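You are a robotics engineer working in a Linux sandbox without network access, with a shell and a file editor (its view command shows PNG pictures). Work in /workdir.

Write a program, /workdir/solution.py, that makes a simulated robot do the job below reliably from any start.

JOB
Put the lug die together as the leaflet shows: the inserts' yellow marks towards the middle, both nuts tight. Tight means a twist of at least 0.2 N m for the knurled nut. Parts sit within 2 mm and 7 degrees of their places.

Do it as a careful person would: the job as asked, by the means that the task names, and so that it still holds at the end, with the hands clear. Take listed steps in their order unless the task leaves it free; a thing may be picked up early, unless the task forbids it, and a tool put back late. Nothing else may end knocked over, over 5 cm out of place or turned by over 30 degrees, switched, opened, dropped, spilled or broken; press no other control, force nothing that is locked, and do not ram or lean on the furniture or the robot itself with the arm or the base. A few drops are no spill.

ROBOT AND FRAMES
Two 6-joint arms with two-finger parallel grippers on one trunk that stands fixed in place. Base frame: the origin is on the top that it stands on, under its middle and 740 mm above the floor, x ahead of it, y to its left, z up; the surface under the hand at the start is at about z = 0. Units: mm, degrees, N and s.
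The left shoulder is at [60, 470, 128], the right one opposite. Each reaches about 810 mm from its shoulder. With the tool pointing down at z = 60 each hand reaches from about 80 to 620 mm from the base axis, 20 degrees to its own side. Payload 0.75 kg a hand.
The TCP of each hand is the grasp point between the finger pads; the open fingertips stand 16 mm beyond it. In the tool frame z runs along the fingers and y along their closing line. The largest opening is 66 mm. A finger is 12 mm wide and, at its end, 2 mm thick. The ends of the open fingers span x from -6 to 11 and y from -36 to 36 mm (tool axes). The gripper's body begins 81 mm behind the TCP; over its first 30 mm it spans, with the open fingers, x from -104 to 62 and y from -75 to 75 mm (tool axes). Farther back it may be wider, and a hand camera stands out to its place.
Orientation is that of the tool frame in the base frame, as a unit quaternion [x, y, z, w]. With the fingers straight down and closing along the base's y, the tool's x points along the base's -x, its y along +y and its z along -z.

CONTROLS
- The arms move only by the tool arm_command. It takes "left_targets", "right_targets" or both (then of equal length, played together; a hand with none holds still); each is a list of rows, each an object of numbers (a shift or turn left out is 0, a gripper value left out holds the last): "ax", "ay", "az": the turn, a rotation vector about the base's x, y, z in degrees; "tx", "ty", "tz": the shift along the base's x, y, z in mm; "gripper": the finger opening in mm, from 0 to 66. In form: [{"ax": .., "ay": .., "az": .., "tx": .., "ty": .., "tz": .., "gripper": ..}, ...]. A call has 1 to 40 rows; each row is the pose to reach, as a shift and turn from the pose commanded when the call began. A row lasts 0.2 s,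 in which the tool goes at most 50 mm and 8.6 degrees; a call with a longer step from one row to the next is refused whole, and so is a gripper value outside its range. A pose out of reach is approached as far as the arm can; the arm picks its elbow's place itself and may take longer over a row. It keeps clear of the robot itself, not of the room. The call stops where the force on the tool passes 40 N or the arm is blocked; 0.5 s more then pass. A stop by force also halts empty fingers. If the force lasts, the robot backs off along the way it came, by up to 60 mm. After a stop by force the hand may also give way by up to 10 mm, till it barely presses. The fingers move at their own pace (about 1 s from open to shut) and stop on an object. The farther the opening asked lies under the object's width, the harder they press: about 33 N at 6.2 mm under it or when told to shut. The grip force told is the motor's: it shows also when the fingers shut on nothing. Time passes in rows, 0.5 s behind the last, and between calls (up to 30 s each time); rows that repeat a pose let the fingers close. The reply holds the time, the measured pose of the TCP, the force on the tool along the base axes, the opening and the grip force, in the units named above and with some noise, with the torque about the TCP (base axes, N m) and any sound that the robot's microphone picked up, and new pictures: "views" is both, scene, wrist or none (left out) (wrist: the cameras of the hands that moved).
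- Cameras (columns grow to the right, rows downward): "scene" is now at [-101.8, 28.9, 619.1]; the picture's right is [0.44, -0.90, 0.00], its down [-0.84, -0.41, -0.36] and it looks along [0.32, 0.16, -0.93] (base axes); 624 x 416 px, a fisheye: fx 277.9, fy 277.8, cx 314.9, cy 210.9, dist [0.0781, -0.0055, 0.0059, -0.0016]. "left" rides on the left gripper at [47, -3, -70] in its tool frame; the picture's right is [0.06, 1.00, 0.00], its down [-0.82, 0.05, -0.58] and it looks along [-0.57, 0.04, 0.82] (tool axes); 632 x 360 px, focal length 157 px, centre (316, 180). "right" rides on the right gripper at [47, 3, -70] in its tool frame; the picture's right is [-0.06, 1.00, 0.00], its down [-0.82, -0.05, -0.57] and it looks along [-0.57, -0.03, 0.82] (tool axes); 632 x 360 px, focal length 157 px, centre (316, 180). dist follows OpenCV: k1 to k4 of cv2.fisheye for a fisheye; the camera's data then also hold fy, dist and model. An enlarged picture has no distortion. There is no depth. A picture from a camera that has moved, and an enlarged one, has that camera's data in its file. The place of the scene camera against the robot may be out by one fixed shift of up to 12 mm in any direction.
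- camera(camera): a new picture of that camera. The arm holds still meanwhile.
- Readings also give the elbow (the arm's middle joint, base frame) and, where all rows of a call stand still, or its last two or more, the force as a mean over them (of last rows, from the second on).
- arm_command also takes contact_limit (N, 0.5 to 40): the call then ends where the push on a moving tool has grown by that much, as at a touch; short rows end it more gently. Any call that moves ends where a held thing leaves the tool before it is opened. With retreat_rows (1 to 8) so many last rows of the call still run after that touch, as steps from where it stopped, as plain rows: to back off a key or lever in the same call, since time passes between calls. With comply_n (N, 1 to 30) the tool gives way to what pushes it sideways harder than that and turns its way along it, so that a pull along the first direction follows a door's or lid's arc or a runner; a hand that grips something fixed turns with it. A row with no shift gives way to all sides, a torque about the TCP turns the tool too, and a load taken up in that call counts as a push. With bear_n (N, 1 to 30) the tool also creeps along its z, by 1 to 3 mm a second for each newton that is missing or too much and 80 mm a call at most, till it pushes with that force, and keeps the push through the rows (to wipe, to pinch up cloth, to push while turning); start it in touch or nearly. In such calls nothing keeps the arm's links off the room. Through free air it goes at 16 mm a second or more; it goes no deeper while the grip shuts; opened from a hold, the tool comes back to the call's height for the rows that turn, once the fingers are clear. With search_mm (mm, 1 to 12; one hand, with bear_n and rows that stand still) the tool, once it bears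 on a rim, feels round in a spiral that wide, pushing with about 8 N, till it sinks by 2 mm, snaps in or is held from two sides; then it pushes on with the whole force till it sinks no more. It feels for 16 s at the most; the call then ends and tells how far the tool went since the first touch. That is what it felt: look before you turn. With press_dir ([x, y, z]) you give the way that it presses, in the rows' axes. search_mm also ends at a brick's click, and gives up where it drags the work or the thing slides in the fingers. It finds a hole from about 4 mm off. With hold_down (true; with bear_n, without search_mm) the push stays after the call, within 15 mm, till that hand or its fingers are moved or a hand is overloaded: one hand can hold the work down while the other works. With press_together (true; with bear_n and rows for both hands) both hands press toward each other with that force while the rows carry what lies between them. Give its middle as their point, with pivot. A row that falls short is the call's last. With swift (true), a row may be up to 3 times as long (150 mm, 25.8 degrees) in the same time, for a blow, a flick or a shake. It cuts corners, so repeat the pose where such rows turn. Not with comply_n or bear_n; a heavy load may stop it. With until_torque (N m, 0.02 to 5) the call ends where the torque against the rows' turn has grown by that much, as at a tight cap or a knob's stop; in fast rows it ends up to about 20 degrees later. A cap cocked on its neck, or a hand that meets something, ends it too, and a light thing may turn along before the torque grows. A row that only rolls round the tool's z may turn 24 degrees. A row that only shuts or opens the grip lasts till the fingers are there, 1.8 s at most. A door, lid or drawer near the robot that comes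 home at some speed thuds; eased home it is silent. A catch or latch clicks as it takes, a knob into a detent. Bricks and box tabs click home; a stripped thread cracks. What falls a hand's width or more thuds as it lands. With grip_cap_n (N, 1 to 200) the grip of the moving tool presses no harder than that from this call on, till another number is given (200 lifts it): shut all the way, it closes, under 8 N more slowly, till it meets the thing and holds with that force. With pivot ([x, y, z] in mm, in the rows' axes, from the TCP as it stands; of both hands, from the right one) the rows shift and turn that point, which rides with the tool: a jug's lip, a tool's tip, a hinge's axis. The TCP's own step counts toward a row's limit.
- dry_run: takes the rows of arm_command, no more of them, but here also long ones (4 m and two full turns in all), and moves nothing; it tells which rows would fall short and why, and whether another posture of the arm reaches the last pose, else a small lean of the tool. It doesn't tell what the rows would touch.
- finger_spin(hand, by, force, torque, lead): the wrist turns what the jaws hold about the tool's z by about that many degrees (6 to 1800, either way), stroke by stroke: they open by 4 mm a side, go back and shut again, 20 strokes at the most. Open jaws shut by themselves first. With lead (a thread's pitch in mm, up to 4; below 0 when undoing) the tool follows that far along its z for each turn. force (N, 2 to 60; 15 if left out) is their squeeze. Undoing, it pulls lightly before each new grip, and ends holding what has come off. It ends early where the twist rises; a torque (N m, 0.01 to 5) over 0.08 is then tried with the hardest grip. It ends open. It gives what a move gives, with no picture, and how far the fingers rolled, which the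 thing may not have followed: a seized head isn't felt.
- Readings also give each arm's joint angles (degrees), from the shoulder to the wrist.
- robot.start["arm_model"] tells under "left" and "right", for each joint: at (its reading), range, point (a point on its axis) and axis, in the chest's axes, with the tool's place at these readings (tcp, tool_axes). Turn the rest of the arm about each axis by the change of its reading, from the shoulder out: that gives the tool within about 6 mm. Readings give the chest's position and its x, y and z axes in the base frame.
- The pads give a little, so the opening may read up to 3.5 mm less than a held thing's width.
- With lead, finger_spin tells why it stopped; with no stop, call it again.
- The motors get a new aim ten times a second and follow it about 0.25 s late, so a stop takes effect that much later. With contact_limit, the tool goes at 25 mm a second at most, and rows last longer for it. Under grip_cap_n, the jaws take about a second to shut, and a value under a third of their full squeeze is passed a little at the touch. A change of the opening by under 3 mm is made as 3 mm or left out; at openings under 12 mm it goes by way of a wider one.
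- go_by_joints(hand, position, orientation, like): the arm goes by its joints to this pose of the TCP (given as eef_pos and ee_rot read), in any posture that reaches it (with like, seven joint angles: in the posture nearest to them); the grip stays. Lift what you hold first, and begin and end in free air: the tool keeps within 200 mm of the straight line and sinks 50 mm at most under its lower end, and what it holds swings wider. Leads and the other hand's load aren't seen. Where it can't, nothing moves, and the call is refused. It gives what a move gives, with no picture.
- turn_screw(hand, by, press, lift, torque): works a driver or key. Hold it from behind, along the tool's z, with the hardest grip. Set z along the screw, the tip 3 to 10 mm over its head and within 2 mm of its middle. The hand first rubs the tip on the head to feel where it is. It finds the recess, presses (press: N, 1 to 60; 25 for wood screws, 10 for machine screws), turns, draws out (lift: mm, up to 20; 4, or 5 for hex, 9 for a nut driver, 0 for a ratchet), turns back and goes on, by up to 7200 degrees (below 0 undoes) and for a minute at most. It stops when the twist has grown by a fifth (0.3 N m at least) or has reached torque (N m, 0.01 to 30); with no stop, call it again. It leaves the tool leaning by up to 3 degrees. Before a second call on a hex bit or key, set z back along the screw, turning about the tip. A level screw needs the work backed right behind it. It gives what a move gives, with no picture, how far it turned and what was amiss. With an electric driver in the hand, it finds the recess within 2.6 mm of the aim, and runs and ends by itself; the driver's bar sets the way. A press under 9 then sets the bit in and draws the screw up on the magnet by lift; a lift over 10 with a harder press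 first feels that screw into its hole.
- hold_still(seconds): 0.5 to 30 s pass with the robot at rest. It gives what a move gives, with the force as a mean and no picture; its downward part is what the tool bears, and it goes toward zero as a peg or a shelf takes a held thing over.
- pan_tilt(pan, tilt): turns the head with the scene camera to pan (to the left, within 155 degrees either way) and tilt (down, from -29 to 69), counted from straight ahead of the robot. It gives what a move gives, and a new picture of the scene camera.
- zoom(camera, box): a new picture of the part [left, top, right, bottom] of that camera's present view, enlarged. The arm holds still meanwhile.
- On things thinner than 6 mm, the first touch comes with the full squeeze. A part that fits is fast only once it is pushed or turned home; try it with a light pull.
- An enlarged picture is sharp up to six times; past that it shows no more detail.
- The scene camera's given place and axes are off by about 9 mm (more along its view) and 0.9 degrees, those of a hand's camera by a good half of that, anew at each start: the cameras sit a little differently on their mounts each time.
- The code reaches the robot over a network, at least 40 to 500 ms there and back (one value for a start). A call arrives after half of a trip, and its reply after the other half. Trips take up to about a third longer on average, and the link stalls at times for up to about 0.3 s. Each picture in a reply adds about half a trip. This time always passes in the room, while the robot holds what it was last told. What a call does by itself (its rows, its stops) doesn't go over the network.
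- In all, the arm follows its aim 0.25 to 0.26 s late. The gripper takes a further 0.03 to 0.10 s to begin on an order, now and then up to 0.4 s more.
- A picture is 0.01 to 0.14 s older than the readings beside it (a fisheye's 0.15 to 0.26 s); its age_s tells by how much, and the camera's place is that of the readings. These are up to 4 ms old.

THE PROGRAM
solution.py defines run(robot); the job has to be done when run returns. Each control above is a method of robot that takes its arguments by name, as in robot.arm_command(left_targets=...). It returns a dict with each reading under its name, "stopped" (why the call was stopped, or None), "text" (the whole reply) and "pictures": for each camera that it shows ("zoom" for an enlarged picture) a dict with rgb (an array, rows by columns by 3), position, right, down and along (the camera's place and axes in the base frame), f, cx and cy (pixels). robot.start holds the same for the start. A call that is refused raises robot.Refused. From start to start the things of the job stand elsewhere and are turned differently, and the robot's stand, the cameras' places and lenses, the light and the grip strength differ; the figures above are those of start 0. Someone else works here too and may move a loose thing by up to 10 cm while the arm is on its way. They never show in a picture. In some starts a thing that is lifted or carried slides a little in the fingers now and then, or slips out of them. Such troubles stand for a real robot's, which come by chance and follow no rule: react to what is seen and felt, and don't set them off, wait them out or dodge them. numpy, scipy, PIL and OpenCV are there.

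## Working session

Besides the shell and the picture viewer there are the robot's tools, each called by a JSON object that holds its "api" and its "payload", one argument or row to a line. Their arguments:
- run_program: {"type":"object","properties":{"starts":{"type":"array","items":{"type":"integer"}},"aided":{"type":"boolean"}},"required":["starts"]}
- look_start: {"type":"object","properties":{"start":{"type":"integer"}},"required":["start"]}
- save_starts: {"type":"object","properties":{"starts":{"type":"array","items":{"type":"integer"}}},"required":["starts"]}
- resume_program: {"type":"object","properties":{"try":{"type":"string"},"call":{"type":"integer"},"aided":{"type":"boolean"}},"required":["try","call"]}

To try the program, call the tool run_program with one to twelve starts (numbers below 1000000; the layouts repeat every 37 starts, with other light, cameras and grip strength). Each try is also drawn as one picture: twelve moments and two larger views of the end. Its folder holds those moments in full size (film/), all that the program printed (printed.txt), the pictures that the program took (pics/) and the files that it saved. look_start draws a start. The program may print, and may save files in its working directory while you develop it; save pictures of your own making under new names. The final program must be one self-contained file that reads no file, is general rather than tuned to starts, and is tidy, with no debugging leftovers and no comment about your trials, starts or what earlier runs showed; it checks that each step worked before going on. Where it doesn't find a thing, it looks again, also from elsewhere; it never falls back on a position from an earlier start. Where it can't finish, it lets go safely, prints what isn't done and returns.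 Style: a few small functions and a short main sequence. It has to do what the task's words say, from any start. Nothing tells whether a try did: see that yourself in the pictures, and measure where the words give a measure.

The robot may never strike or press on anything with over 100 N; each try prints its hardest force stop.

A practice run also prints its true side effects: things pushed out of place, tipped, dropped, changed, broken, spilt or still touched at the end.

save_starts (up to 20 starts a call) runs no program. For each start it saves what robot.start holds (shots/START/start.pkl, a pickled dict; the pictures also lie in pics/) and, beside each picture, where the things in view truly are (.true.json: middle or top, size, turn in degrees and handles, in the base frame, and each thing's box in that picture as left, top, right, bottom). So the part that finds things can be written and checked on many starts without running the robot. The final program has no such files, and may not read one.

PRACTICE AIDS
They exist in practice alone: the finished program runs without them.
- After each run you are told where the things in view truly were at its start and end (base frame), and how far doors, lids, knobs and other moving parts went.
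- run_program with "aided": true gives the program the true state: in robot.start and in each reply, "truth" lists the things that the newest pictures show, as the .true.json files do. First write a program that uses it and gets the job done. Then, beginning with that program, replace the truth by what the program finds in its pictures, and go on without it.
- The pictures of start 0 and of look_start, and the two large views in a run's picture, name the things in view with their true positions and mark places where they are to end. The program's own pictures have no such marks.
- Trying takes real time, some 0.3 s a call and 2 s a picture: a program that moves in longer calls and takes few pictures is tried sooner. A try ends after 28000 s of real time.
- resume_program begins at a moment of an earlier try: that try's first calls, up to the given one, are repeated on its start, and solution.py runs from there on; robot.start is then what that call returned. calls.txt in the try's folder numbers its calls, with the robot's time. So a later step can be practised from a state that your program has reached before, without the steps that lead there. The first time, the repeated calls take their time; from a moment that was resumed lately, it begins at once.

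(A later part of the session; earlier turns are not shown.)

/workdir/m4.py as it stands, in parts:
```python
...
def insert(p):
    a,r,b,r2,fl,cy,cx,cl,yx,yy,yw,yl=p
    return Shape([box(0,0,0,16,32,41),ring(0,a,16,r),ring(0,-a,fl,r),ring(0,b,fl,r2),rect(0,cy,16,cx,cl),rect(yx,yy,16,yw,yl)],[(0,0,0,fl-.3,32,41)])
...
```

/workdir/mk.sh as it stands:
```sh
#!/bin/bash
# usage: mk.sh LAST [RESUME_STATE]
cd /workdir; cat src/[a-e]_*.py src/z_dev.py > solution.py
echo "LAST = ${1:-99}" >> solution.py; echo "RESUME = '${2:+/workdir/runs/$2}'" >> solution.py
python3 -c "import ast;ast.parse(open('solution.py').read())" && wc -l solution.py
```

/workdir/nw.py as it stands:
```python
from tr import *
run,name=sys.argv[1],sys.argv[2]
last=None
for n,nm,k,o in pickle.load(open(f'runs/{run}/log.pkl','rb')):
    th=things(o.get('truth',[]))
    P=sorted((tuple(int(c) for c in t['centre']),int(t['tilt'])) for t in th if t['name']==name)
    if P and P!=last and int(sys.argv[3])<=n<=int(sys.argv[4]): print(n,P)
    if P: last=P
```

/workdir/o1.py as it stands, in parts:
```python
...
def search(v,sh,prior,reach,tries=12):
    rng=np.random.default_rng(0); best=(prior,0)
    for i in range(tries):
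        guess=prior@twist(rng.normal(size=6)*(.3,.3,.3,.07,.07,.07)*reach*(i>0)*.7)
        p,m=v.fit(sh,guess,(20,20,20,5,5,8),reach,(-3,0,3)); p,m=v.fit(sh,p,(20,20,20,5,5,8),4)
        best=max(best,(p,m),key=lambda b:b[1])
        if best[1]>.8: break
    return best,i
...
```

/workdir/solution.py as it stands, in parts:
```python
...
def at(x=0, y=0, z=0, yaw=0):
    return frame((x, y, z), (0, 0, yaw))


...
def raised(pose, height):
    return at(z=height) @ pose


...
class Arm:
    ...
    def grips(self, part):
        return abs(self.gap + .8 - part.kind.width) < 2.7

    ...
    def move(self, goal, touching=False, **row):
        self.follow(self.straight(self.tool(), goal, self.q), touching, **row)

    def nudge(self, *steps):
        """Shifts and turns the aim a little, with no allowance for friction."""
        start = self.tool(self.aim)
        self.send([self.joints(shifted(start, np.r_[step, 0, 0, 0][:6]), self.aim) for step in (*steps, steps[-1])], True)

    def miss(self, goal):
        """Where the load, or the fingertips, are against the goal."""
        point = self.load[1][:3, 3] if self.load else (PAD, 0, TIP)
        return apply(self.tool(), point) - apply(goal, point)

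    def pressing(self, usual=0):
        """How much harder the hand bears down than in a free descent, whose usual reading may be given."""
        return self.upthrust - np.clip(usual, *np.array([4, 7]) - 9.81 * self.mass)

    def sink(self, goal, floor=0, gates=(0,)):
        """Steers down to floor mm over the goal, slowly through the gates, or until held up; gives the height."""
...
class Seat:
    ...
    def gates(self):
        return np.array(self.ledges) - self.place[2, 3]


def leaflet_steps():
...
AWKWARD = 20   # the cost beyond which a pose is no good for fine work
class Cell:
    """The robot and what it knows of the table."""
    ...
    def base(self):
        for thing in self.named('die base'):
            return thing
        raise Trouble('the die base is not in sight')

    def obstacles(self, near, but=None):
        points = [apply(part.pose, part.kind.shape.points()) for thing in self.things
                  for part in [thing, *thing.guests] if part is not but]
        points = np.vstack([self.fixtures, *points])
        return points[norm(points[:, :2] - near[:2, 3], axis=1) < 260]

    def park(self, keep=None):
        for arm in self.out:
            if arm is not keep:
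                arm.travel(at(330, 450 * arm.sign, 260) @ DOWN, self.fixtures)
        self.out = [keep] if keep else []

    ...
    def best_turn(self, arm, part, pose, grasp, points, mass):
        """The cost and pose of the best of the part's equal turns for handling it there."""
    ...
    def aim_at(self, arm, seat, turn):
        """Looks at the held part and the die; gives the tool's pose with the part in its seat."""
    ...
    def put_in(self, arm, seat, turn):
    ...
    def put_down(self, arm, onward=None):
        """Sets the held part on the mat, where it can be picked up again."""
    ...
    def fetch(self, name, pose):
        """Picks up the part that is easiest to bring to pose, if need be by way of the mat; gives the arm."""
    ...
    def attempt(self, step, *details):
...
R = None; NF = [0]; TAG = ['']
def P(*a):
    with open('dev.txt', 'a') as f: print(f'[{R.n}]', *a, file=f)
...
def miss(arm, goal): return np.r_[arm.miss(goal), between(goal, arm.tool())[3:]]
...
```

```bash
cd /workdir && python3 nw.py 031_start47 "holder plate" 500 730 | cut -c1-100 | tr '\n' ';'; echo; python3 nw.py 031_start47 "return spring" 500 730 | cut -c1-100 | tr '\n' ';'; echo; python3 nw.py 031_start47 "ejector pin" 500 730 | cut -c1-130 | tail -8; python3 nw.py 031_start47 "die base" 500 730 | cut -c1-130 | tail -8; for s in 39 43 44 46 49; do echo == $s; sed -n '/STEP 9 /,/STEP 10 /p' runs/031_start$s/dev.txt | grep -E "sink|rub|hold|PUT" | cut -c1-150; done
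```

```text
512 [((410, -34, 7), 0)];513 [((376, -74, 141), 11)];514 [((385, -67, 102), 2)];515 [((381, -71, 121), 2)];516 [((233, -21, 126), 1)];517 [((231, -23, 115), 1)];520 [((288, -27, 116), 0)];521 [((290, -24, 116), 1)];522 [((290, -23, 110), 1)];523 [((289, -24, 102), 1)];524 [((289, -24, 99), 1)];525 [((289, -25, 96), 1)];526 [((289, -25, 95), 1)];527 [((289, -25, 94), 1)];529 [((289, -25, 93), 1)];531 [((289, -25, 92), 1)];532 [((290, -25, 90), 1)];533 [((290, -24, 88), 1)];534 [((290, -24, 84), 1)];535 [((290, -24, 81), 1)];536 [((290, -24, 77), 1)];537 [((290, -24, 76), 1)];538 [((290, -24, 75), 1)];540 [((289, -24, 74), 1)];543 [((289, -24, 73), 1)];544 [((290, -24, 72), 1)];546 [((290, -24, 71), 2)];548 [((290, -24, 70), 3)];550 [((290, -24, 69), 3)];563 [((288, -26, 59), 0)];
561 [((288, -64, 40), 0), ((292, 16, 40), 0)];563 [((287, -67, 40), 0), ((290, 14, 40), 0)];
563 [((275, -53, 47), 0), ((276, 0, 47), 0), ((301, -54, 47), 0), ((301, -1, 47), 0)]
563 [((288, -26, 43), 0)]
== 39
[512] ===== STEP 9 holder plate real 915 robot 886 sim 833.0
[512] PICK right holder plate [332.37  17.94  87.95] lean 15 q [ 59.  38.  75.   8.  52. -32.] st 514
[523]   sink 0.22 in 6 [-0.46 -1.28  0.22  0.71 -0.23 -0.01] F [-0.9, -1.4, 3.7] gate 
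[526] PUT holder plate [ 0.  0. 51.] turn 0
[530]   hold 162 met 0.89 best 0.93  [ 0.01 -0.18 -0.4   0.07 -0.21  0.01] gap 54.0
[553]   sink 18.73 in 21 [ 0.14  0.87 18.73  1.12 -0.15 -0.25] F [1.9, 4.4, 8.2] gate 0.3@0.7 0.4@-0.6 0.7@-1.5 0.7@-1.6 0.7@-1.8
[554]   rub 2 [ 0.02  0.78 17.55  0.88 -0.07 -0.24] F [0.4, 1.4, -2.9]
[559]   sink 17.35 in 5 [ 0.02  0.78 17.35  0.88 -0.07 -0.24] F [3.8, 8.2, 5.1] gate 
[560]   rub 2 [-0.08  0.66 16.92  1.13 -0.33 -0.19] F [2.0, 5.3, 0.9]
[567]   sink 16.64 in 7 [-0.2   0.55 16.64  1.05 -0.08 -0.16] F [2.8, 9.7, 9.8] gate 
[568]   rub 3 [-0.22  0.34 15.57  0.97  0.16 -0.04] F [2.2, 9.8, 5.1]
[573]   sink 15.15 in 5 [-0.2   0.2  15.15  0.7  -0.27 -0.02] F [1.3, 8.9, 7.4] gate 
[574]   rub 3 [-0.12 -0.03 14.35  0.86 -0.26 -0.02] F [2.8, 10.1, 3.2]
[576]   sink 14.24 in 2 [-0.17 -0.07 14.24  0.79 -0.34 -0.11] F [4.2, 13.8, 7.9] gate 
[577]   rub 2 [-0.13 -0.24 13.97  0.8  -0.01 -0.06] F [2.4, 11.2, 5.8]
[579]   sink 13.87 in 2 [-0.13 -0.24 13.87  0.8  -0.01 -0.06] F [0.1, 7.0, 6.1] gate 
[584]   hold 164 met 0.89 best 0.92  [ 0.59 -0.03 -0.57 -0.02  1.64  0.34] gap 53.8
[611]   sink 0.97 in 25 [ 0.05  0.59  0.97  0.99 -0.28 -0.22] F [2.8, 1.2, 9.4] gate 0.3@1.5 0.4@0.2 0.1@-1.1 0.2@-1.7
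== 43
[619] ===== STEP 9 holder plate real 1189 robot 1154 sim 957.1
[619] PICK left holder plate [432.4   -7.89 -83.11] lean 30 q [ 48.  42.  72.  22.  43. -52.] st 521
[627] TROUBLE fill Trouble the holder plate is not where it was 
[671] PICK left holder plate [424.47  19.56 -83.17] lean 30 q [ 46.  37.  81.  24.  40. -56.] st 496
[683]   sink 0.42 in 7 [ 0.12  1.06  0.42 -0.48 -0.44  0.14] F [-0.8, 1.0, 3.2] gate 
[686] PUT holder plate [ 0.  0. 51.] turn 180
[690]   hold 118 met 0.80 best 0.82  [ 0.03  0.02 -0.2  -0.03 -0.16 -0.16] gap 53.8
[723]   sink 11.60 in 31 [ 0.2  -0.35 11.6  -1.    0.06  0.05] F [-2.6, 7.4, 8.0] gate 0.9@1.9 0.8@1.4 0.5@0.9 0.1@-0.4
[724]   rub 2 [-0.38 -0.24  4.92 -0.53 -0.39 -0.06] F [-0.3, -3.2, -1.2]
[727]   sink 1.32 in 3 [ 0.25 -0.57  1.32 -0.71 -0.25 -0.16] F [2.0, -2.1, 8.3] gate 
== 44
[503] ===== STEP 9 holder plate real 845 robot 812 sim 709.7
[503] PICK right holder plate [390.84 -41.42  90.36] lean 15 q [ 48.  35.  79.  16.  53. -46.] st 502
[515]   sink 0.03 in 7 [-1.55 -0.92  0.03  0.41 -0.3  -0.22] F [-4.0, -4.9, 1.7] gate 
[518] PUT holder plate [ 0.  0. 51.] turn 0
[522]   hold 109 met 0.82 best 0.88  [-0.06  0.33 -0.43  0.15 -0.2   0.11] gap 53.6
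[538]   sink 33.64 in 14 [ 0.18  0.33 33.64  0.03 -0.08  0.34] F [1.3, 7.3, 2.2] gate 0.2@1.3 0.6@-0.1 0.4@-0.2 0.3@-0.2 0.2@-0.2 0.7@-0.3 0.4@-0.5 0.
[539]   rub 2 [-0.5  -1.24 30.28  0.24  0.15 -0.28] F [-0.2, -2.5, -8.8]
[553]   sink 13.87 in 14 [ 0.37 -0.35 13.87  0.83 -0.24 -0.02] F [-4.0, -11.1, 7.9] gate 
[554]   rub 2 [ 0.46 -0.29 13.84  0.35 -0.37  0.13] F [-2.9, -5.1, 12.7]
[555]   sink 13.84 in 1 [ 0.46 -0.29 13.84  0.35 -0.37  0.13] F [-2.6, -6.0, 11.5] gate 
[556]   rub 3 [ 0.61 -0.2  13.79  0.28 -0.49 -0.12] F [-3.8, -10.5, 6.8]
[558]   sink 13.79 in 2 [ 0.61 -0.2  13.79  0.28 -0.49 -0.12] F [-2.0, -8.6, 8.6] gate 
[559]   rub 3 [ 0.61 -0.   13.89  0.26 -0.49 -0.01] F [-1.8, -4.8, 6.9]
[561]   sink 13.78 in 2 [ 0.71 -0.   13.78  0.26 -0.49 -0.  ] F [-1.6, -3.9, 10.4] gate 
[562]   rub 2 [ 0.62  0.06 13.8   0.15 -0.5  -0.03] F [-1.3, -5.7, 3.3]
[564]   sink 13.83 in 2 [ 0.67  0.08 13.83  0.16 -0.62 -0.03] F [0.3, -3.8, 8.2] gate 
[569]   hold 111 met 0.87 best 0.89  [-0.26 -0.02 -0.2   0.06  0.52  0.1 ] gap 53.6
[591]   sink 33.31 in 20 [ 0.07  0.1  33.31  0.1  -0.05  0.14] F [0.2, 6.7, 3.0] gate 0.8@1.5 1.0@1.5 0.8@1.5 0.8@1.6 0.8@1.6 0.5@1.8 0.8@1.5 0.6@1.5 
[592]   rub 2 [-0.04 -0.99 30.61  0.1  -0.04  0.18] F [-0.2, 0.5, -8.3]
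[608]   sink 0.06 in 16 [ 0.16  0.18  0.06  0.43 -0.3   0.05] F [-2.2, -1.3, 10.7] gate 
== 46
[494] ===== STEP 9 holder plate real 804 robot 772 sim 682.5
[494] PICK right holder plate [349.17 -25.86  70.4 ] lean 15 q [ 55.  33.  84.   6.  50. -23.] st 489
[508]   sink -0.29 in 8 [-0.76 -1.05 -0.29  0.25 -0.26  0.15] F [-4.4, -6.2, 1.7] gate 
[510] PUT holder plate [ 0.  0. 51.] turn 0
[514]   hold 153 met 0.79 best 0.86  [ 0.15 -0.2  -0.34 -0.04 -0.85 -0.08] gap 53.6
[534]   sink 15.45 in 18 [ 0.16  0.09 15.45  0.63 -0.24 -0.26] F [1.8, 0.9, 6.1] gate 0.5@1.7 0.4@0.7 0.4@-0.6 0.5@-1.5
[535]   rub 2 [ 0.34  0.19 13.97  0.95 -0.19 -0.41] F [-1.9, -6.1, -6.4]
[543]   sink 11.77 in 8 [ 0.26  0.29 11.77  0.88 -0.3  -0.26] F [2.5, 3.4, 8.1] gate 
[544]   rub 2 [ 0.27  0.3  11.85  1.    0.04 -0.22] F [2.6, 3.7, 5.7]
[545]   sink 11.85 in 1 [ 0.27  0.3  11.85  1.    0.04 -0.22] F [3.2, 2.1, 13.7] gate 
[546]   rub 3 [ 0.21  0.19 11.83  0.61 -0.1  -0.08] F [2.1, 3.0, 5.6]
[547]   sink 11.74 in 1 [ 0.33  0.22 11.74  0.7  -0.18 -0.08] F [2.2, 2.5, 12.3] gate 
[548]   rub 3 [ 0.23  0.22 11.74  0.7  -0.18 -0.08] F [3.8, 3.9, 7.3]
[549]   sink 11.65 in 1 [ 0.22  0.27 11.65  0.86 -0.16 -0.08] F [3.5, 2.8, 12.6] gate 
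[550]   rub 2 [ 0.19  0.29 11.65  0.93 -0.07 -0.07] F [1.4, 1.7, 3.9]
[552]   sink 11.65 in 2 [ 0.3   0.28 11.65  0.93 -0.07 -0.07] F [1.5, -0.3, 12.8] gate 
[557]   hold 155 met 0.79 best 0.85  [ 0.32 -0.03 -0.47 -0.06  0.29  0.16] gap 53.6
[584]   sink 14.78 in 25 [ 0.25  0.06 14.78  0.78 -0.21 -0.19] F [-0.6, -2.0, 5.8] gate 0.3@1.6 0.4@-0.0 0.6@-0.2 0.7@-1.5
[585]   rub 2 [ 0.23  0.03 14.77  0.69 -0.14 -0.19] F [-1.2, -4.0, 6.1]
[587]   sink 14.77 in 2 [ 0.23  0.03 14.77  0.69 -0.14 -0.19] F [-0.4, -1.4, 8.7] gate 
[588]   rub 2 [ 0.25  0.06 14.68  0.78 -0.23 -0.03] F [-1.2, -2.1, 4.2]
[590]   sink 14.66 in 2 [ 0.23  0.03 14.66  0.69 -0.16 -0.03] F [1.0, -0.1, 10.6] gate 
[591]   rub 3 [ 0.08  0.15 14.68  0.71 -0.32 -0.04] F [0.4, 1.3, 3.2]
[593]   sink 14.70 in 2 [ 0.09  0.19 14.7   0.81 -0.38 -0.12] F [2.1, 2.0, 8.4] gate 
[594]   rub 3 [ 0.    0.15 14.67  0.76 -0.05 -0.18] F [-1.1, -2.5, 1.7]
[596]   sink 14.67 in 2 [ 0.    0.15 14.67  0.76 -0.05 -0.18] F [0.9, 2.6, 6.5] gate 
[597]   rub 2 [ 0.05  0.07 14.58  0.78 -0.21 -0.19] F [0.5, 1.6, 5.1]
[600]   sink 14.57 in 3 [ 0.03  0.03 14.57  0.69 -0.14 -0.18] F [0.0, -2.1, 8.6] gate 
[605]   hold 157 met 0.81 best 0.87  [ 0.01  0.01 -0.4  -0.08  4.98 -0.13] gap 53.6
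[635]   sink 11.87 in 28 [-0.05  0.73 11.87  1.    0.02 -0.23] F [0.4, 7.1, 8.3] gate 0.3@2.1 0.2@1.7 0.6@0.9 0.6@-0.4 0.7@-1.8 0.7@-2.2
[636]   rub 2 [ 0.03  0.65 11.87  1.07  0.1  -0.21] F [-0.9, 3.5, 3.5]
[637]   sink 11.67 in 1 [-0.27  0.55 11.67  1.07  0.1  -0.21] F [-0.6, 3.5, 12.3] gate 
[638]   rub 2 [-0.24  0.38 11.65  0.84 -0.03 -0.07] F [-1.4, 2.4, 2.9]
[639]   sink 11.65 in 1 [-0.24  0.38 11.65  0.84 -0.03 -0.07] F [0.9, 3.5, 11.6] gate 
[640]   rub 3 [-0.26  0.37  9.71  0.87  0.4  -0.16] F [-2.5, 3.2, -3.4]
[642]   sink 9.03 in 2 [ 0.01  0.28  9.03  0.82  0.16 -0.19] F [1.7, 5.4, 7.9] gate 
[643]   rub 3 [-0.1  -0.48  3.06  0.25  0.17 -0.1 ] F [0.5, 7.0, -1.5]
[645]   sink 1.77 in 2 [-0.01 -0.43  1.77  0.4   0.21 -0.25] F [1.9, 6.6, 7.6] gate 
== 49
[524] ===== STEP 9 holder plate real 952 robot 925 sim 832.8
[524] PICK right holder plate [427.34 -42.37  82.14] lean 15 q [ 48.  39.  73.   7.  54. -46.] st 522
[541]   sink -1.49 in 9 [-0.97 -0.89 -1.49  0.42 -0.35  0.11] F [-9.5, -10.0, 1.6] gate 
[544] PUT holder plate [ 0.  0. 51.] turn 0
[548]   hold 92 met 0.91 best 0.93  [-0.13 -0.59  0.12  0.04 -0.3  -0.13] gap 53.8
[572]   sink 15.58 in 22 [ 0.08  0.48 15.58  0.94 -0.24 -0.17] F [1.9, 4.7, 8.1] gate 1.0@1.4 1.0@1.4 1.2@1.3 1.0@1.2 0.8@1.1 0.5@0.8 0.2@0.7 0.8@-2.1
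[573]   rub 2 [ 0.33  0.3  15.57  1.   -0.35  0.06] F [0.1, -1.4, 0.3]
[579]   sink 15.57 in 6 [ 0.33  0.3  15.57  1.   -0.35  0.06] F [2.7, 5.1, 7.7] gate 
[580]   rub 2 [ 0.15  0.33 15.59  1.02 -0.17 -0.07] F [1.7, 3.9, 3.9]
[586]   sink 15.58 in 6 [ 0.18  0.28 15.58  0.93 -0.24 -0.08] F [2.1, 2.1, 6.6] gate 
[587]   rub 3 [-0.    0.21 15.5   0.95 -0.06 -0.22] F [1.6, 1.8, 6.5]
[589]   sink 15.50 in 2 [-0.    0.21 15.5   0.95 -0.06 -0.22] F [1.5, 2.6, 10.7] gate 
[590]   rub 3 [-0.18  0.13 15.37  0.84 -0.32 -0.1 ] F [1.6, -0.4, 2.5]
[593]   sink 15.37 in 3 [-0.18  0.13 15.37  0.84 -0.32 -0.1 ] F [1.8, 1.2, 6.6] gate 
[594]   rub 2 [-0.21  0.07 15.28  0.68 -0.3  -0.1 ] F [1.6, -1.0, 4.6]
[596]   sink 15.28 in 2 [-0.11  0.07 15.28  0.68 -0.3  -0.1 ] F [0.3, -0.6, 6.8] gate 
[601]   hold 94 met 0.94 best 0.94  [ 0.08 -0.03  0.13 -0.04  0.57  0.13] gap 53.8
[628]   sink 11.36 in 25 [ 0.31  0.45 11.36  0.85 -0.07 -0.1 ] F [0.2, -1.5, 12.2] gate 0.2@1.2 0.2@0.8 0.4@0.1 0.2@-0.7
[629]   rub 2 [ 0.22  0.45 11.26  0.85 -0.07 -0.1 ] F [1.0, 0.0, 5.3]
[630]   sink 11.26 in 1 [ 0.32  0.45 11.26  0.85 -0.07 -0.1 ] F [-0.6, -1.2, 12.8] gate 
[631]   rub 2 [ 0.16  0.44 11.28  0.78  0.02 -0.09] F [0.6, -0.2, 5.2]
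[632]   sink 11.24 in 1 [ 0.37  0.46 11.24  0.91 -0.16 -0.12] F [1.0, -0.9, 14.4] gate 
[633]   rub 3 [ 0.26  0.54 11.18  0.78  0.02 -0.09] F [1.4, 0.0, 5.6]
[634]   sink 11.14 in 1 [ 0.38  0.56 11.14  0.91 -0.16 -0.12] F [-0.2, -0.1, 14.9] gate 
[635]   rub 3 [ 0.45  0.35  6.77  0.5  -0.06  0.04] F [3.0, 5.6, -2.0]
[638]   sink 0.60 in 3 [ 0.68  0.92  0.6   0.73 -0.17 -0.26] F [1.5, 1.1, 12.3] gate 
```

```bash
cd /workdir && cat > rb.py <<'EOF'
import re,sys,collections
out=collections.defaultdict(list)
for run in sys.argv[1:]:
    name=None;s=''
    for l in open(f'runs/{run}/dev.txt'):
        if 'PUT ' in l:
            name=re.search(r'PUT (.*?) \[',l)[1]; s=''
        elif name and '  hold' in l: s+=' |'
        elif name and '  sink' in l: s+=' %.0f'%float(re.search(r'sink (\S+)',l)[1])
        elif name and '  rub' in l: s+=' r'+re.search(r'rub (\S+)',l)[1]
        elif name and ('  grip' in l or 'TROUBLE' in l):
            out[name].append((run[-2:],s[2:]+(' TROUBLE' if 'TROUBLE' in l else ''))); name=None
for k,v in out.items():
    hard=[x for x in v if len(x[1].split())>1]
    print(k,len(v),'straight in:',len(v)-len(hard))
    for x in hard: print('    ',*x)
EOF
python3 rb.py 031_start37 031_start38 031_start39 031_start40 031_start42 031_start43 031_start44 031_start45 031_start46 031_start47 031_start49 031_start56
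```

```text
rail 24 straight in: 13
     37  49 r2 49 r2 49 r3 49 r3 49 r2 49 | 50 r2 49 r2 1
     38  69 r2 49 r2 49 r3 49 r3 49 r2 49 | 49 r2 1
     39  49 r2 1
     40  48 r2 0
     43  49 r2 49 r2 1
     43  6 r2 5 r2 5 r3 5 r3 5 r2 5 | 1
     44  49 r2 0
     45  49 r2 49 r2 49 r3 49 r3 49 r2 49 | 49 r2 49 r2 1
     45  49 r2 49 r2 49 r3 49 r3 49 r2 49 | 2
     47  49 r2 1
     56  49 r2 49 r2 49 r3 49 r3 49 r2 1
ejector plate 12 straight in: 12
ejector pin 48 straight in: 43
     38  8 | 9 | 10 | 2
     38  7 | 9 | 10 | 2
     40  5 | 5 | 5 | 4 | 5 | 5 | 12 | 2
     42  8 | 2
     49  8 | 2
spring 24 straight in: 24
holder plate 12 straight in: 4
     38  13 r2 10 r2 10 r3 -1
     39  19 r2 17 r2 17 r3 15 r3 14 r2 14 | 1
     43  12 r2 1
     44  34 r2 14 r2 14 r3 14 r3 14 r2 14 | 33 r2 0
     46  15 r2 12 r2 12 r3 12 r3 12 r2 12 | 15 r2 15 r2 15 r3 15 r3 15 r2 15 | 12 r2 12 r2 12 r3 9 r3 2
     47  11 r2 11 r2 11 r3 11 r3 11 r2 11 TROUBLE
     49  16 r2 16 r2 16 r3 16 r3 15 r2 15 | 11 r2 11 r2 11 r3 11 r3 1
     56  16 r2 2
runner block 11 straight in: 11
insert 22 straight in: 13
     38  13 r2 13 r2 12 r3 12 r3 12 r2 12 | 0
     39  15 r2 13 r2 13 r3 14 r3 13 r2 8 | 0
     40  12 r2 12 r2 13 r3 13 r3 12 r2 12 | -0
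     43  12 r2 12 r2 12 r3 12 r3 12 r2 12 | 1
     46  6 r2 1
     46  12 r2 12 r2 6 r3 4 r3 0
     49  6 r2 1
     49  12 r2 12 r2 12 r3 12 r3 12 r2 12 | -0
     56  16 r2 15 r2 13 r3 13 r3 -0
sprue cone 11 straight in: 9
     38  11 | 11 | 2
     43  11 | 2
core pin 22 straight in: 17
     39  10 | 2
     39  10 | 2
     40  11 | 2
     44  10 | 10 | 11 | 15 | 12 | 11 | 5
     49  10 | 1
washer 22 straight in: 22
nut 22 straight in: 22
```

```bash
cd /workdir && ls runs | tr '\n' ' '; for r in runs/024_*; do awk '/PUT /{name=$3} /feel/{ if (name ~ /rail|holder|insert/) print FILENAME, name, $0}' $r/dev.txt; done | cut -c10-260 | head -50; grep -n "def feel" -A22 src_024/d_arm.py
```

```text
002_start0 003_start0 004_start0 005_start0 006_start0 006_start1 006_start2 006_start4 007_start0 008_start0 009_start1 009_start2 009_start4 010_start10 010_start12 010_start15 010_start17 010_start19 010_start3 010_start4 010_start5 010_start7 010_start8 010_start9 011_start3 012_start3 012_start4 013_start4 014_start4 015_start3 015_start4 016_start4 017_start4 018_start4 019_start4 020_start4 021_start4 022_start4 023_start4 024_start0 024_start1 024_start10 024_start12 024_start19 024_start2 024_start3 024_start5 024_start6 024_start7 024_start8 024_start9 025_start4 026_start0 026_start4 027_start4 028_start0 028_start19 028_start2 028_start5 028_start8 028_start9 029_start5 030_start5 031_start37 031_start38 031_start39 031_start40 031_start42 031_start43 031_start44 031_start45 031_start46 031_start47 031_start49 031_start56 start0/dev.txt rail [167]   feel 13.99 [ 0.18  0.94 13.99  2.07 -0.48  0.14] 353.9  it sank and bears again, or is held from two sides; the com [': [0.1, -0.8, -33.8]']
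start0/dev.txt holder [456]   feel 20.63 [-0.52  0.91 20.63  1.34 -1.67 -0.4 ] 921.5  ['ch: [-1.2, 0.2, 0.0]']
start0/dev.txt holder [472]   feel 26.65 [ 0.19  0.41 26.65  0.52 -0.24  0.43] 963.6  it sank and bears again, or is held from two sides; the com [': [-1.2, -1.7, -8.7]']
start0/dev.txt holder [477]   feel 18.85 [-0.7  -0.22 18.85 -0.33 -0.81 -0.05] 986.8  ['ch: [-1.2, 0.2, 0.2]']
start0/dev.txt holder [497]   feel 18.52 [-0.07 -0.22 18.52  0.57 -0.27  0.72] 1034.9  [': [-0.2, -0.3, -0.3]']
start0/dev.txt holder [513]   feel 20.01 [-1.38  0.17 20.01 -1.06 -1.39  0.17] 1076.9  ['ch: [-1.4, 0.7, 1.0]']
start0/dev.txt holder [551]   feel 18.77 [-0.44  0.24 18.77  1.52 -0.69 -0.22] 1152.2  ['uch: [0.0, 0.4, 0.2]']
start0/dev.txt holder [572]   feel 19.65 [-1.05  0.98 19.65  1.17 -1.09  0.09] 1201.4  ['ch: [-0.6, 0.9, 0.7]']
start0/dev.txt holder [591]   feel 19.00 [-0.44  0.1  19.    3.44 -0.69  1.17] 1242.5  it sank and bears again, or is held from two sides; the com [': [-1.6, -0.6, -9.4]']
start0/dev.txt holder [594]   feel 21.54 [ 0.34  2.03 21.54  1.5   0.35 -0.59] 1262.6  ['uch: [0.3, 1.3, 2.8]']
start0/dev.txt holder [610]   feel 28.50 [-0.87  0.15 28.5   1.92  0.57 -0.24] 1294.0  it sank and bears again, or is held from two sides; the com [': [-1.5, -1.0, -6.5]']
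start0/dev.txt holder [615]   feel 19.60 [-1.17  2.21 19.6  -0.76 -0.37 -0.5 ] 1317.2  ['ch: [-0.6, 2.6, 0.5]']
start0/dev.txt holder [650]   feel 21.35 [ 0.54 -1.05 21.35  3.89 -1.31 -0.17] 1380.5  it sank and bears again, or is held from two sides; the com [' [-2.4, -4.9, -14.3]']
start0/dev.txt holder [653]   feel 17.74 [ 1.21 -0.14 17.74 -1.23 -1.54 -0.64] 1400.7  ['h: [0.4, -0.4, -1.1]']
start0/dev.txt holder [670]   feel 19.31 [ 0.59 -1.08 19.31  1.59 -0.78 -0.09] 1440.8  it sank and bears again, or is held from two sides; the com [' [-1.8, -3.9, -15.1]']
start0/dev.txt holder [674]   feel 16.72 [-0.25  0.67 16.72  0.48  0.39  0.36] 1462.6  [': [-0.7, -0.2, -0.2]']
start0/dev.txt holder [689]   feel 24.45 [ 0.4  -0.31 24.45  0.99 -1.38 -0.78] 1499.0  it sank and bears again, or is held from two sides; the com [' [-1.7, -3.5, -10.4]']
start0/dev.txt holder [694]   feel 16.10 [ 0.55  0.34 16.1   0.74 -2.   -1.88] 1522.1  [': [-0.8, -0.2, -0.4]']
start0/dev.txt holder [711]   feel 20.20 [ 0.64 -0.97 20.2   2.05 -0.64 -0.41] 1556.0  it sank and bears again, or is held from two sides; the com [' [-0.1, -4.7, -15.0]']
start1/dev.txt rail [134]   feel 0.11 [-0.24  0.29  0.11  2.18  0.22  0.15] 268.1 it sank and bears again, or is held from two sides; the comm [': [0.4, -1.2, -47.8]']
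start1/dev.txt rail [169]   feel 1.16 [ 0.22 -0.92  1.16 -0.46  0.21 -0.29] 328.8 it sank and bears again, or is held from two sides; the comm [' [-0.1, -0.7, -15.2]']
start10/dev.txt rail [120]   feel 47.85 [ 1.65 -1.87 47.85 -1.22 -0.6   0.14] 229.0 it sank and bears again, or is held from two sides; the comm [': [1.7, -0.5, -20.0]']
start10/dev.txt rail [123]   feel -0.18 [ 0.29 -0.   -0.18 -0.61 -0.08  0.28] 240.0 it sank and bears again, or is held from two sides; the comm ['h: [0.4, 0.2, -47.9]']
start12/dev.txt rail [128]   feel 3.10 [-0.06 -0.88  3.1  -1.05 -1.1   0.16] 255.2  [': [-0.4, 0.4, -45.2]']
start12/dev.txt rail [161]   feel -0.27 [ 0.82  0.93 -0.27  0.72 -0.21 -0.31] 322.1  ['h: [0.3, 0.4, -47.9]']
start19/dev.txt rail [126]   feel 27.33 [-0.61  1.24 27.33  1.47  1.36  4.41] 231.9  it sank and bears again, or is held from two sides; the com [': [0.2, -2.1, -20.1]']
start19/dev.txt rail [133]   feel -0.61 [-0.24  0.19 -0.61  0.18 -0.42 -2.07] 244.8  it sank and bears again, or is held from two sides; the com [': [-0.3, -0.1, -6.2]']
start2/dev.txt rail [129]   feel 8.45 [-0.02 -1.26  8.45 -2.16 -0.74  0.2 ] 233.7  [' [-1.0, -0.2, -40.1]']
start2/dev.txt rail [168]   feel 0.70 [-0.01 -0.51  0.7   0.33  1.05  0.07] 294.8 it sank and bears again, or is held from two sides; the comm ['h: [0.2, 0.0, -47.5]']
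start3/dev.txt rail [184]   feel 41.14 [-0.21  1.72 41.14  1.06 -1.09 -0.78] 355.3  it sank and bears again, or is held from two sides; the com ['h: [-0.3, 0.0, -6.5]']
start3/dev.txt holder [467]   feel 18.72 [-0.37  1.01 18.72  1.95 -0.36  0.45] 901.0  [': [-0.9, -0.4, -0.7]']
start3/dev.txt holder [484]   feel 17.56 [-0.64  0.74 17.56  1.94 -0.25 -0.2 ] 940.6  [': [-0.1, -0.3, -0.8]']
start3/dev.txt holder [505]   feel 18.66 [-0.6   0.62 18.66 -0.89 -0.79 -0.1 ] 985.5  ['ch: [-0.1, 0.1, 0.7]']
start3/dev.txt holder [525]   feel 18.08 [-0.66  1.   18.08 -1.51 -0.4   0.01] 1029.6  ['h: [-0.1, 1.0, -0.3]']
start5/dev.txt rail [125]   feel 42.82 [ 0.23 -1.05 42.82 -2.56 -2.27  0.69] 265.4 it sank and bears again, or is held from two sides; the comm [': [-2.3, 1.0, -25.3]']
start5/dev.txt rail [170]   feel 0.12 [-0.15 -0.48  0.12 -2.47 -0.7   0.48] 344.3 it sank and bears again, or is held from two sides; the comm [': [-0.2, 0.7, -47.6]']
start6/dev.txt rail [149]   feel 5.85 [-0.16 -0.83  5.85 -1.67 -0.69  0.36] 296.9  [': [-0.6, 0.6, -42.4]']
start7/dev.txt rail [163]   feel 29.89 [ 1.35  0.27 29.89 -1.18  0.21 -0.07] 312.8  it sank and bears again, or is held from two sides; the com ['h: [0.4, 0.6, -17.6]']
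start7/dev.txt rail [208]   feel 12.50 [ 0.97 -0.3  12.5  -1.11 -0.31 -0.53] 392.5 it sank and bears again, or is held from two sides; the comm [': [0.0, -0.5, -35.0]']
start7/dev.txt rail [212]   feel -0.41 [ 0.01 -0.57 -0.41 -1.72 -0.29 -0.34] 404.4 it sank and bears again, or is held from two sides; the comm ['ch: [0.1, 0.2, -7.3]']
start8/dev.txt rail [124]   feel 62.04 [ 0.14 -4.87 62.04 -0.69 -0.05 -0.08] 255.1 it sank and bears again, or is held from two sides; the comm [': [-0.6, -2.3, -6.6]']
start8/dev.txt rail [127]   feel 12.11 [ 0.29  3.96 12.11 -0.96 -0.12  0.09] 271.4  ['h: [0.2, 4.3, -49.8]']
start8/dev.txt holder [538]   feel 12.10 [ 0.25  0.3  12.1   2.5   0.54  0.17] 995.4  it sank and bears again, or is held from two sides; the com [' [-0.6, -1.8, -22.2]']
start8/dev.txt holder [541]   feel 10.10 [-0.18  0.33 10.1   0.52  0.51 -0.43] 1014.9  ['h: [-0.2, 0.1, -0.6]']
start9/dev.txt rail [154]   feel 2.90 [-0.08 -1.36  2.9  -1.68 -0.69  0.02] 289.7  [': [-0.8, 0.3, -45.5]']
start9/dev.txt rail [183]   feel 2.19 [-0.2  -1.09  2.19  0.89  0.47  0.6 ] 351.1 it sank and bears again, or is held from two sides; the comm [': [0.5, -1.1, -47.9]']
```

```bash
cd /workdir
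cat > x6.py <<'EOF'

def rub2(arm, radius, force, yaw):
    phase = np.linspace(0, np.pi, 37)[1:]
    swing, ease = radius * np.sin(8 * phase), max(0, arm.pressing() - force) / 2.2
    arm.nudge(*np.c_[swing * np.cos(phase), swing * np.sin(phase), ease + 0 * phase, 0 * phase, 0 * phase, yaw * np.sin(5 * phase)])
def experiment(R):
    cell, seats = Cell(R), leaflet_steps()
    cell.attempt(cell.survey)
    for arm in cell.arms: cell.attempt(cell.calibrate, arm)
    rng = np.random.default_rng(int(R.start['left_eef_pos'][0] * 10))
    VAR = {'A': ((4, 6, 8, 8), 5, 1), 'B': ((4, 6, 8, 8), 0, 1), 'C': ((4, 6, 8, 8), 2.5, 2.5)}
    def trials(seat, floor, n, off):
        pose = cell.base.pose @ seat.place
        for _ in range(3):
            arm = next((arm for arm in cell.arms if arm.load), None) or cell.fetch(seat.name, pose)
            cell.park(arm); part, held = arm.load
            cost, target = cell.best_turn(arm, part, pose, inv(held), cell.obstacles(pose), arm.mass)
            if cost < AWKWARD + 10: break
            cell.put_down(arm, pose)
        turn = inv(pose) @ target
        for t in range(n):
            v = 'ABC'[t % 3]; radii, force, yaw = VAR[v]; a = rng.uniform(0, 7)
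            goal = cell.aim_at(arm, seat, turn) @ at(off * np.cos(a), off * np.sin(a))
            arm.move(raised(goal, max(seat.gates[0] + 12, arm.miss(goal)[2])))
            s = ''
            for r in (*radii, 0):
                h = arm.sink(goal, floor, seat.gates); s += ' %.0f' % h
                if h < floor + 1.5 or not r: break
                rub2(arm, r, force, yaw); s += ' r%d(%.0f,%.0fN)' % (r, arm.miss(goal)[2], arm.pressing())
            P('TRIAL', seat.name, v, s)
            arm.move(raised(goal, seat.gates[0] + 14))
        cell.put_in(arm, seat, turn)
    try:
        cell.attempt(trials, seats[0], 38, 6, .7)
        cell.attempt(trials, seats[9], 4, 6, .4)
    except Exception: P(traceback.format_exc()[-500:])
EOF
./mk.sh 0; cat x6.py >> solution.py
```

```text
1467 solution.py
```

{"api": "run_program", "payload": {
  "starts": [44,45,46,49],
  "aided": true
}}

```text
start 44: the program ran to its end; ended at 884 s after 644 calls; force stops 0; side effects: none; picture: runs/032_start44/film.png
truly, at the start (base frame, mm): die base middle [206.0, -53.0, 43.0], turned 2.0 degrees; spacer rail middle [248.0, 224.0, 17.0], turned -82.0 degrees; spacer rail middle [239.0, 46.0, 17.0], turned -54.0 degrees; ejector plate middle [327.0, 279.0, 5.0], turned -82.0 degrees; ejector pin middle [262.0, -222.0, 32.0], turned -83.0 degrees; ejector pin middle [266.0, -255.0, 32.0], turned -83.0 degrees; ejector pin middle [270.0, -287.0, 32.0], turned -83.0 degrees; return spring middle [239.0, 117.0, 12.0], turned 87.0 degrees; holder plate middle [392.0, -42.0, 7.0], turned 90.0 degrees; runner block middle [232.0, 272.0, 8.0], turned -90.0 degrees; cavity insert middle [421.0, 288.0, 8.0], turned -80.0 degrees; cavity insert middle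 [516.0, 315.0, 8.0], turned -174.0 degrees; washer middle [379.0, -174.0, 15.0], turned -120.0 degrees; washer middle [354.0, -218.0, 15.0], turned -120.0 degrees; knurled nut middle [108.0, -271.0, 11.0], turned -127.0 degrees; knurled nut middle [158.0, -351.0, 11.0], turned -1.0 degrees
truly, at the end (base frame, mm): die base middle [207.0, -56.0, 43.0], turned 1.0 degrees; spacer rail middle [248.0, 224.0, 17.0], turned -82.0 degrees; spacer rail middle [270.0, -56.0, 35.0], turned 1.0 degrees; ejector plate middle [327.0, 279.0, 5.0], turned -82.0 degrees; ejector pin middle [258.0, -189.0, 32.0], turned -83.0 degrees; ejector pin middle [262.0, -222.0, 32.0], turned -83.0 degrees; ejector pin middle [266.0, -255.0, 32.0], turned -83.0 degrees; ejector pin middle [270.0, -287.0, 32.0], turned -83.0 degrees; return spring middle [239.0, 117.0, 12.0], turned 87.0 degrees; holder plate middle [207.0, -56.0, 58.0], turned 1.0 degrees; runner block middle [232.0, 272.0, 8.0], turned -90.0 degrees; cavity insert middle [421.0, 288.0, 8.0], turned -80.0 degrees; cavity insert middle [516.0, 315.0, 8.0], turned -174.0 degrees; core pin middle [218.0, -194.0, 17.0], turned -83.0 degrees; core pin middle [222.0, -227.0, 17.0], turned -83.0 degrees; washer middle [379.0, -174.0, 15.0], turned -120.0 degrees

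start 45: the program ran to its end; ended at 773 s after 657 calls; force stops 0; side effects: none; picture: runs/032_start45/film.png
truly, at the start (base frame, mm): die base middle [117.0, -27.0, 43.0], turned -82.0 degrees; spacer rail middle [-23.0, 300.0, 17.0], turned -52.0 degrees; spacer rail middle [235.0, 139.0, 17.0], turned 106.0 degrees; ejector plate middle [267.0, 309.0, 5.0], turned -143.0 degrees; return spring middle [36.0, -140.0, 12.0], turned -32.0 degrees; holder plate middle [268.0, -44.0, 7.0], turned 85.0 degrees; runner block middle [219.0, 89.0, 8.0], turned -95.0 degrees; cavity insert middle [299.0, 128.0, 8.0], turned 11.0 degrees; cavity insert middle [285.0, 427.0, 8.0], turned -18.0 degrees; sprue cone middle [-8.0, -276.0, 15.0], turned -27.0 degrees; washer middle [211.0, -171.0, 15.0], turned -68.0 degrees; washer middle [229.0, -217.0, 15.0], turned -68.0 degrees; knurled nut middle [296.0, -178.0, 11.0], turned 122.0 degrees; knurled nut middle [299.0, -274.0, 11.0], turned -77.0 degrees; door plate middle [316.0, -696.0, 15.0], turned -90.0 degrees; cam middle [244.0, -697.0, 15.0], turned 0.0 degrees
truly, at the end (base frame, mm): die base middle [116.0, -26.0, 43.0], turned -82.0 degrees; spacer rail middle [-23.0, 300.0, 17.0], turned -52.0 degrees; spacer rail middle [107.0, 36.0, 35.0], turned 98.0 degrees; ejector plate middle [267.0, 309.0, 5.0], turned -143.0 degrees; return spring middle [114.0, 190.0, 12.0], turned -133.0 degrees; holder plate middle [115.0, -26.0, 71.0], turned 98.0 degrees; runner block middle [219.0, 89.0, 8.0], turned -95.0 degrees; cavity insert middle [299.0, 128.0, 8.0], turned 11.0 degrees; cavity insert middle [285.0, 427.0, 8.0], turned -18.0 degrees; washer middle [229.0, -217.0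, 15.0], turned -68.0 degrees; knurled nut middle [296.0, -178.0, 11.0], turned 122.0 degrees; knurled nut middle [299.0, -274.0, 11.0], turned -77.0 degrees; door plate middle [316.0, -696.0, 15.0], turned -90.0 degrees; cam middle [244.0, -697.0, 15.0], turned 0.0 degrees; plate rest middle [286.0, -700.0, 7.0], turned -90.0 degrees; washer rest middle [220.0, -194.0, 8.0], turned -68.0 degrees

start 46: the program ran to its end; ended at 643 s after 574 calls; force stops 0; side effects: none; picture: runs/032_start46/film.png
truly, at the start (base frame, mm): die base middle [214.0, 0.0, 43.0], turned -83.0 degrees; spacer rail middle [175.0, 185.0, 17.0], turned 154.0 degrees; spacer rail middle [97.0, 163.0, 17.0], turned 51.0 degrees; ejector plate middle [333.0, 155.0, 5.0], turned 81.0 degrees; ejector pin middle [272.0, -261.0, 32.0], turned -121.0 degrees; ejector pin middle [255.0, -290.0, 32.0], turned -121.0 degrees; ejector pin middle [238.0, -318.0, 32.0], turned -121.0 degrees; ejector pin middle [221.0, -347.0, 32.0], turned -121.0 degrees; return spring middle [466.0, -296.0, 12.0], turned 162.0 degrees; holder plate middle [349.0, -23.0, 7.0], turned -109.0 degrees; runner block middle [364.0, 328.0, 8.0], turned 73.0 degrees; cavity insert middle [255.0, 161.0, 8.0], turned -14.0 degrees; cavity insert middle [538.0, 314.0, 8.0], turned 168.0 degrees; core pin middle [238.0, -241.0, 17.0], turned -121.0 degrees; core pin middle [221.0, -269.0, 17.0], turned -121.0 degrees; washer middle [350.0, -251.0, 15.0], turned -92.0 degrees
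truly, at the end (base frame, mm): die base middle [213.0, -2.0, 43.0], turned -83.0 degrees; spacer rail middle [175.0, 185.0, 17.0], turned 154.0 degrees; spacer rail middle [205.0, 61.0, 35.0], turned 97.0 degrees; ejector plate middle [333.0, 155.0, 5.0], turned 81.0 degrees; ejector pin middle [272.0, -261.0, 32.0], turned -121.0 degrees; ejector pin middle [255.0, -290.0, 32.0], turned -121.0 degrees; ejector pin middle [238.0, -318.0, 32.0], turned -121.0 degrees; ejector pin middle [221.0, -347.0, 32.0], turned -121.0 degrees; return spring middle [466.0, -296.0, 12.0], turned 162.0 degrees; holder plate middle [213.0, -2.0, 58.0], turned -83.0 degrees; runner block middle [364.0, 328.0, 8.0], turned 73.0 degrees; cavity insert middle [255.0, 161.0, 8.0], turned -14.0 degrees; cavity insert middle [538.0, 314.0, 8.0], turned 168.0 degrees; core pin middle [238.0, -241.0, 17.0], turned -121.0 degrees; core pin middle [221.0, -269.0, 17.0], turned -121.0 degrees; washer middle [350.0, -251.0, 15.0], turned -92.0 degrees

start 49: the program ran to its end; ended at 787 s after 598 calls; force stops 0; side effects: none; picture: runs/032_start49/film.png
truly, at the start (base frame, mm): die base middle [223.0, 1.0, 43.0], turned -108.0 degrees; spacer rail middle [342.0, -113.0, 17.0], turned 141.0 degrees; spacer rail middle [322.0, 280.0, 17.0], turned 120.0 degrees; ejector plate middle [156.0, 312.0, 5.0], turned -23.0 degrees; return spring middle [249.0, 209.0, 12.0], turned -58.0 degrees; return spring middle [201.0, 154.0, 12.0], turned 131.0 degrees; holder plate middle [427.0, -40.0, 7.0], turned -98.0 degrees; runner block middle [392.0, 118.0, 8.0], turned 134.0 degrees; cavity insert middle [358.0, 416.0, 8.0], turned 138.0 degrees; cavity insert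 middle [430.0, 192.0, 8.0], turned -50.0 degrees; sprue cone middle [343.0, -44.0, 15.0], turned 106.0 degrees; washer middle [351.0, -219.0, 15.0], turned -92.0 degrees; washer middle [349.0, -269.0, 15.0], turned -92.0 degrees; knurled nut middle [217.0, -343.0, 11.0], turned -34.0 degrees; knurled nut middle [442.0, -192.0, 11.0], turned 78.0 degrees; washer rest middle [350.0, -244.0, 8.0], turned -92.0 degrees
truly, at the end (base frame, mm): die base middle [221.0, -2.0, 43.0], turned -107.0 degrees; spacer rail middle [342.0, -113.0, 17.0], turned 141.0 degrees; spacer rail middle [239.0, 58.0, 35.0], turned 72.0 degrees; ejector plate middle [156.0, 312.0, 5.0], turned -23.0 degrees; return spring middle [249.0, 209.0, 12.0], turned -58.0 degrees; return spring middle [201.0, 154.0, 12.0], turned 131.0 degrees; holder plate middle [221.0, -2.0, 73.0], turned -107.0 degrees; runner block middle [392.0, 118.0, 8.0], turned 134.0 degrees; cavity insert middle [358.0, 416.0, 8.0], turned 138.0 degrees; cavity insert middle [430.0, 192.0, 8.0], turned -50.0 degrees; sprue cone middle [343.0, -44.0, 15.0], turned 106.0 degrees; washer middle [351.0, -219.0, 15.0], turned -92.0 degrees; washer middle [349.0, -269.0, 15.0], turned -92.0 degrees; knurled nut middle [217.0, -343.0, 11.0], turned -34.0 degrees; knurled nut middle [442.0, -192.0, 11.0], turned 78.0 degrees; washer rest middle [350.0, -244.0, 8.0], turned -92.0 degrees
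```

```bash
cd /workdir; for s in 44 45 46 49; do echo == $s; grep -E "TRIAL|TROUBLE|!!|Error|RECOVER" runs/032_start$s/dev.txt | cut -c1-170; done; python3 rb.py 032_start44 032_start45 032_start46 032_start49 | cut -c1-50 | head -0; tail -25 runs/032_start45/dev.txt | cut -c1-140;  tail -12 runs/032_start49/dev.txt | cut -c1-140
```

```text
== 44
[176] TRIAL rail A  49 r4(37,-2N) 37
[210] TRIAL rail B  48 r4(47,-1N) 38
[255] TRIAL rail C  48 r4(43,-2N) 38
[286] TRIAL rail A  48 r4(48,3N) 48 r6(39,-1N) 38
[320] TRIAL rail B  38
[355] TRIAL rail C  38
[451] TRIAL holder plate A  15 r4(8,-7N) 4
[487] TRIAL holder plate B  12 r4(12,2N) 12 r6(6,-3N) 4
[515] TRIAL holder plate C  15 r4(9,-6N) 4
[544] TRIAL holder plate A  14 r4(14,5N) 14 r6(4,-8N) 4
[578] TRIAL holder plate B  15 r4(11,-2N) 11 r6(6,-5N) 4
[609] TRIAL holder plate C  4
== 45
[153] TRIAL rail A  38
[182] TRIAL rail B  38
[228] TRIAL rail C  38
[293] TRIAL rail A  49 r4(49,7N) 49 r6(49,10N) 49 r8(48,10N) 48 r8(48,8N) 48
[327] TRIAL rail B  49 r4(49,8N) 49 r6(43,-7N) 38
[355] TRIAL rail C  37
[455] TRIAL holder plate A  4
[494] TRIAL holder plate B  15 r4(13,-4N) 3
[495]   !! arm_command stopped in row 7 (right hand): the held thing left the tool; the commanded pose is now the measured one []
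[495] RECOVER
[540] TROUBLE survey Trouble the leaflet or the die is not in sight 
[540] TROUBLE recover Trouble the leaflet or the die is not in sight 
[540] RECOVER
[579] TROUBLE survey Trouble the leaflet or the die is not in sight 
[579] TROUBLE recover Trouble the leaflet or the die is not in sight 
[579] RECOVER
[618] TROUBLE survey Trouble the leaflet or the die is not in sight 
[618] TROUBLE recover Trouble the leaflet or the die is not in sight 
[618] RECOVER
[657] TROUBLE survey Trouble the leaflet or the die is not in sight 
[657] TROUBLE recover Trouble the leaflet or the die is not in sight 
== 46
[144] TRIAL rail A  49 r4(45,-2N) 37
[175] TRIAL rail B  49 r4(45,-6N) 37
[207] TRIAL rail C  49 r4(46,-2N) 38
[250] TRIAL rail A  37
[282] TRIAL rail B  50 r4(47,-3N) 38
[321] TRIAL rail C  49 r4(49,1N) 49 r6(45,-0N) 38
[411] TRIAL holder plate A  15 r4(12,2N) 12 r6(7,-5N) 4
[412]   !! arm_command stopped in row 6 (right hand): the held thing left the tool; the commanded pose is now the measured one []
[412] RECOVER
[457] TROUBLE survey Trouble the leaflet or the die is not in sight 
[457] TROUBLE recover Trouble the leaflet or the die is not in sight 
[457] RECOVER
[496] TROUBLE survey Trouble the leaflet or the die is not in sight 
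[496] TROUBLE recover Trouble the leaflet or the die is not in sight 
[496] RECOVER
[535] TROUBLE survey Trouble the leaflet or the die is not in sight 
[535] TROUBLE recover Trouble the leaflet or the die is not in sight 
[535] RECOVER
[574] TROUBLE survey Trouble the leaflet or the die is not in sight 
[574] TROUBLE recover Trouble the leaflet or the die is not in sight 
== 49
[144] TRIAL rail A  49 r4(45,-4N) 38
[172] TRIAL rail B  49 r4(45,-7N) 38
[201] TRIAL rail C  38
[232] TRIAL rail A  38
[268] TRIAL rail B  49 r4(47,-1N) 38
[296] TRIAL rail C  38
[394] TRIAL holder plate A  14 r4(14,9N) 14 r6(5,-7N) 4
[434] TRIAL holder plate B  11 r4(11,3N) 11 r6(5,-6N) 4
[436]   !! arm_command stopped in row 3 (right hand): the held thing left the tool; the commanded pose is now the measured one []
[436] RECOVER
[481] TROUBLE survey Trouble the leaflet or the die is not in sight 
[481] TROUBLE recover Trouble the leaflet or the die is not in sight 
[481] RECOVER
[520] TROUBLE survey Trouble the leaflet or the die is not in sight 
[520] TROUBLE recover Trouble the leaflet or the die is not in sight 
[520] RECOVER
[559] TROUBLE survey Trouble the leaflet or the die is not in sight 
[559] TROUBLE recover Trouble the leaflet or the die is not in sight 
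[559] RECOVER
[598] TROUBLE survey Trouble the leaflet or the die is not in sight 
[598] TROUBLE recover Trouble the leaflet or the die is not in sight 
[540] TROUBLE recover Trouble the leaflet or the die is not in sight 
[540] RECOVER
[579] TROUBLE survey Trouble the leaflet or the die is not in sight 
[579] TROUBLE recover Trouble the leaflet or the die is not in sight 
[579] RECOVER
[618] TROUBLE survey Trouble the leaflet or the die is not in sight 
[618] TROUBLE recover Trouble the leaflet or the die is not in sight 
[618] RECOVER
[657] TROUBLE survey Trouble the leaflet or the die is not in sight 
[657] TROUBLE recover Trouble the leaflet or the die is not in sight 
[657]  "solution.py", line 1248, in recover
    self.survey()
    ~~~~~~~~~~~^^
  File "solution.py", line 1420, in g
    try: return f(*a)
                ~^^^^
  File "solution.py", line 1385, in g
    o = f(*a, **k)
  File "solution.py", line 924, in survey
    leaflet, things = self.look_round()
                      ~~~~~~~~~~~~~~~^^
  File "solution.py", line 919, in look_round
    raise Trouble('the leaflet or the die is not in sight')
<run_path>.Trouble: the leaflet or the die is not in sight

  File "solution.py", line 1420, in g
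    try: return f(*a)
                ~^^^^
  File "solution.py", line 1385, in g
    o = f(*a, **k)
  File "solution.py", line 924, in survey
    leaflet, things = self.look_round()
                      ~~~~~~~~~~~~~~~^^
  File "solution.py", line 919, in look_round
    raise Trouble('the leaflet or the die is not in sight')
<run_path>.Trouble: the leaflet or the die is not in sight
```

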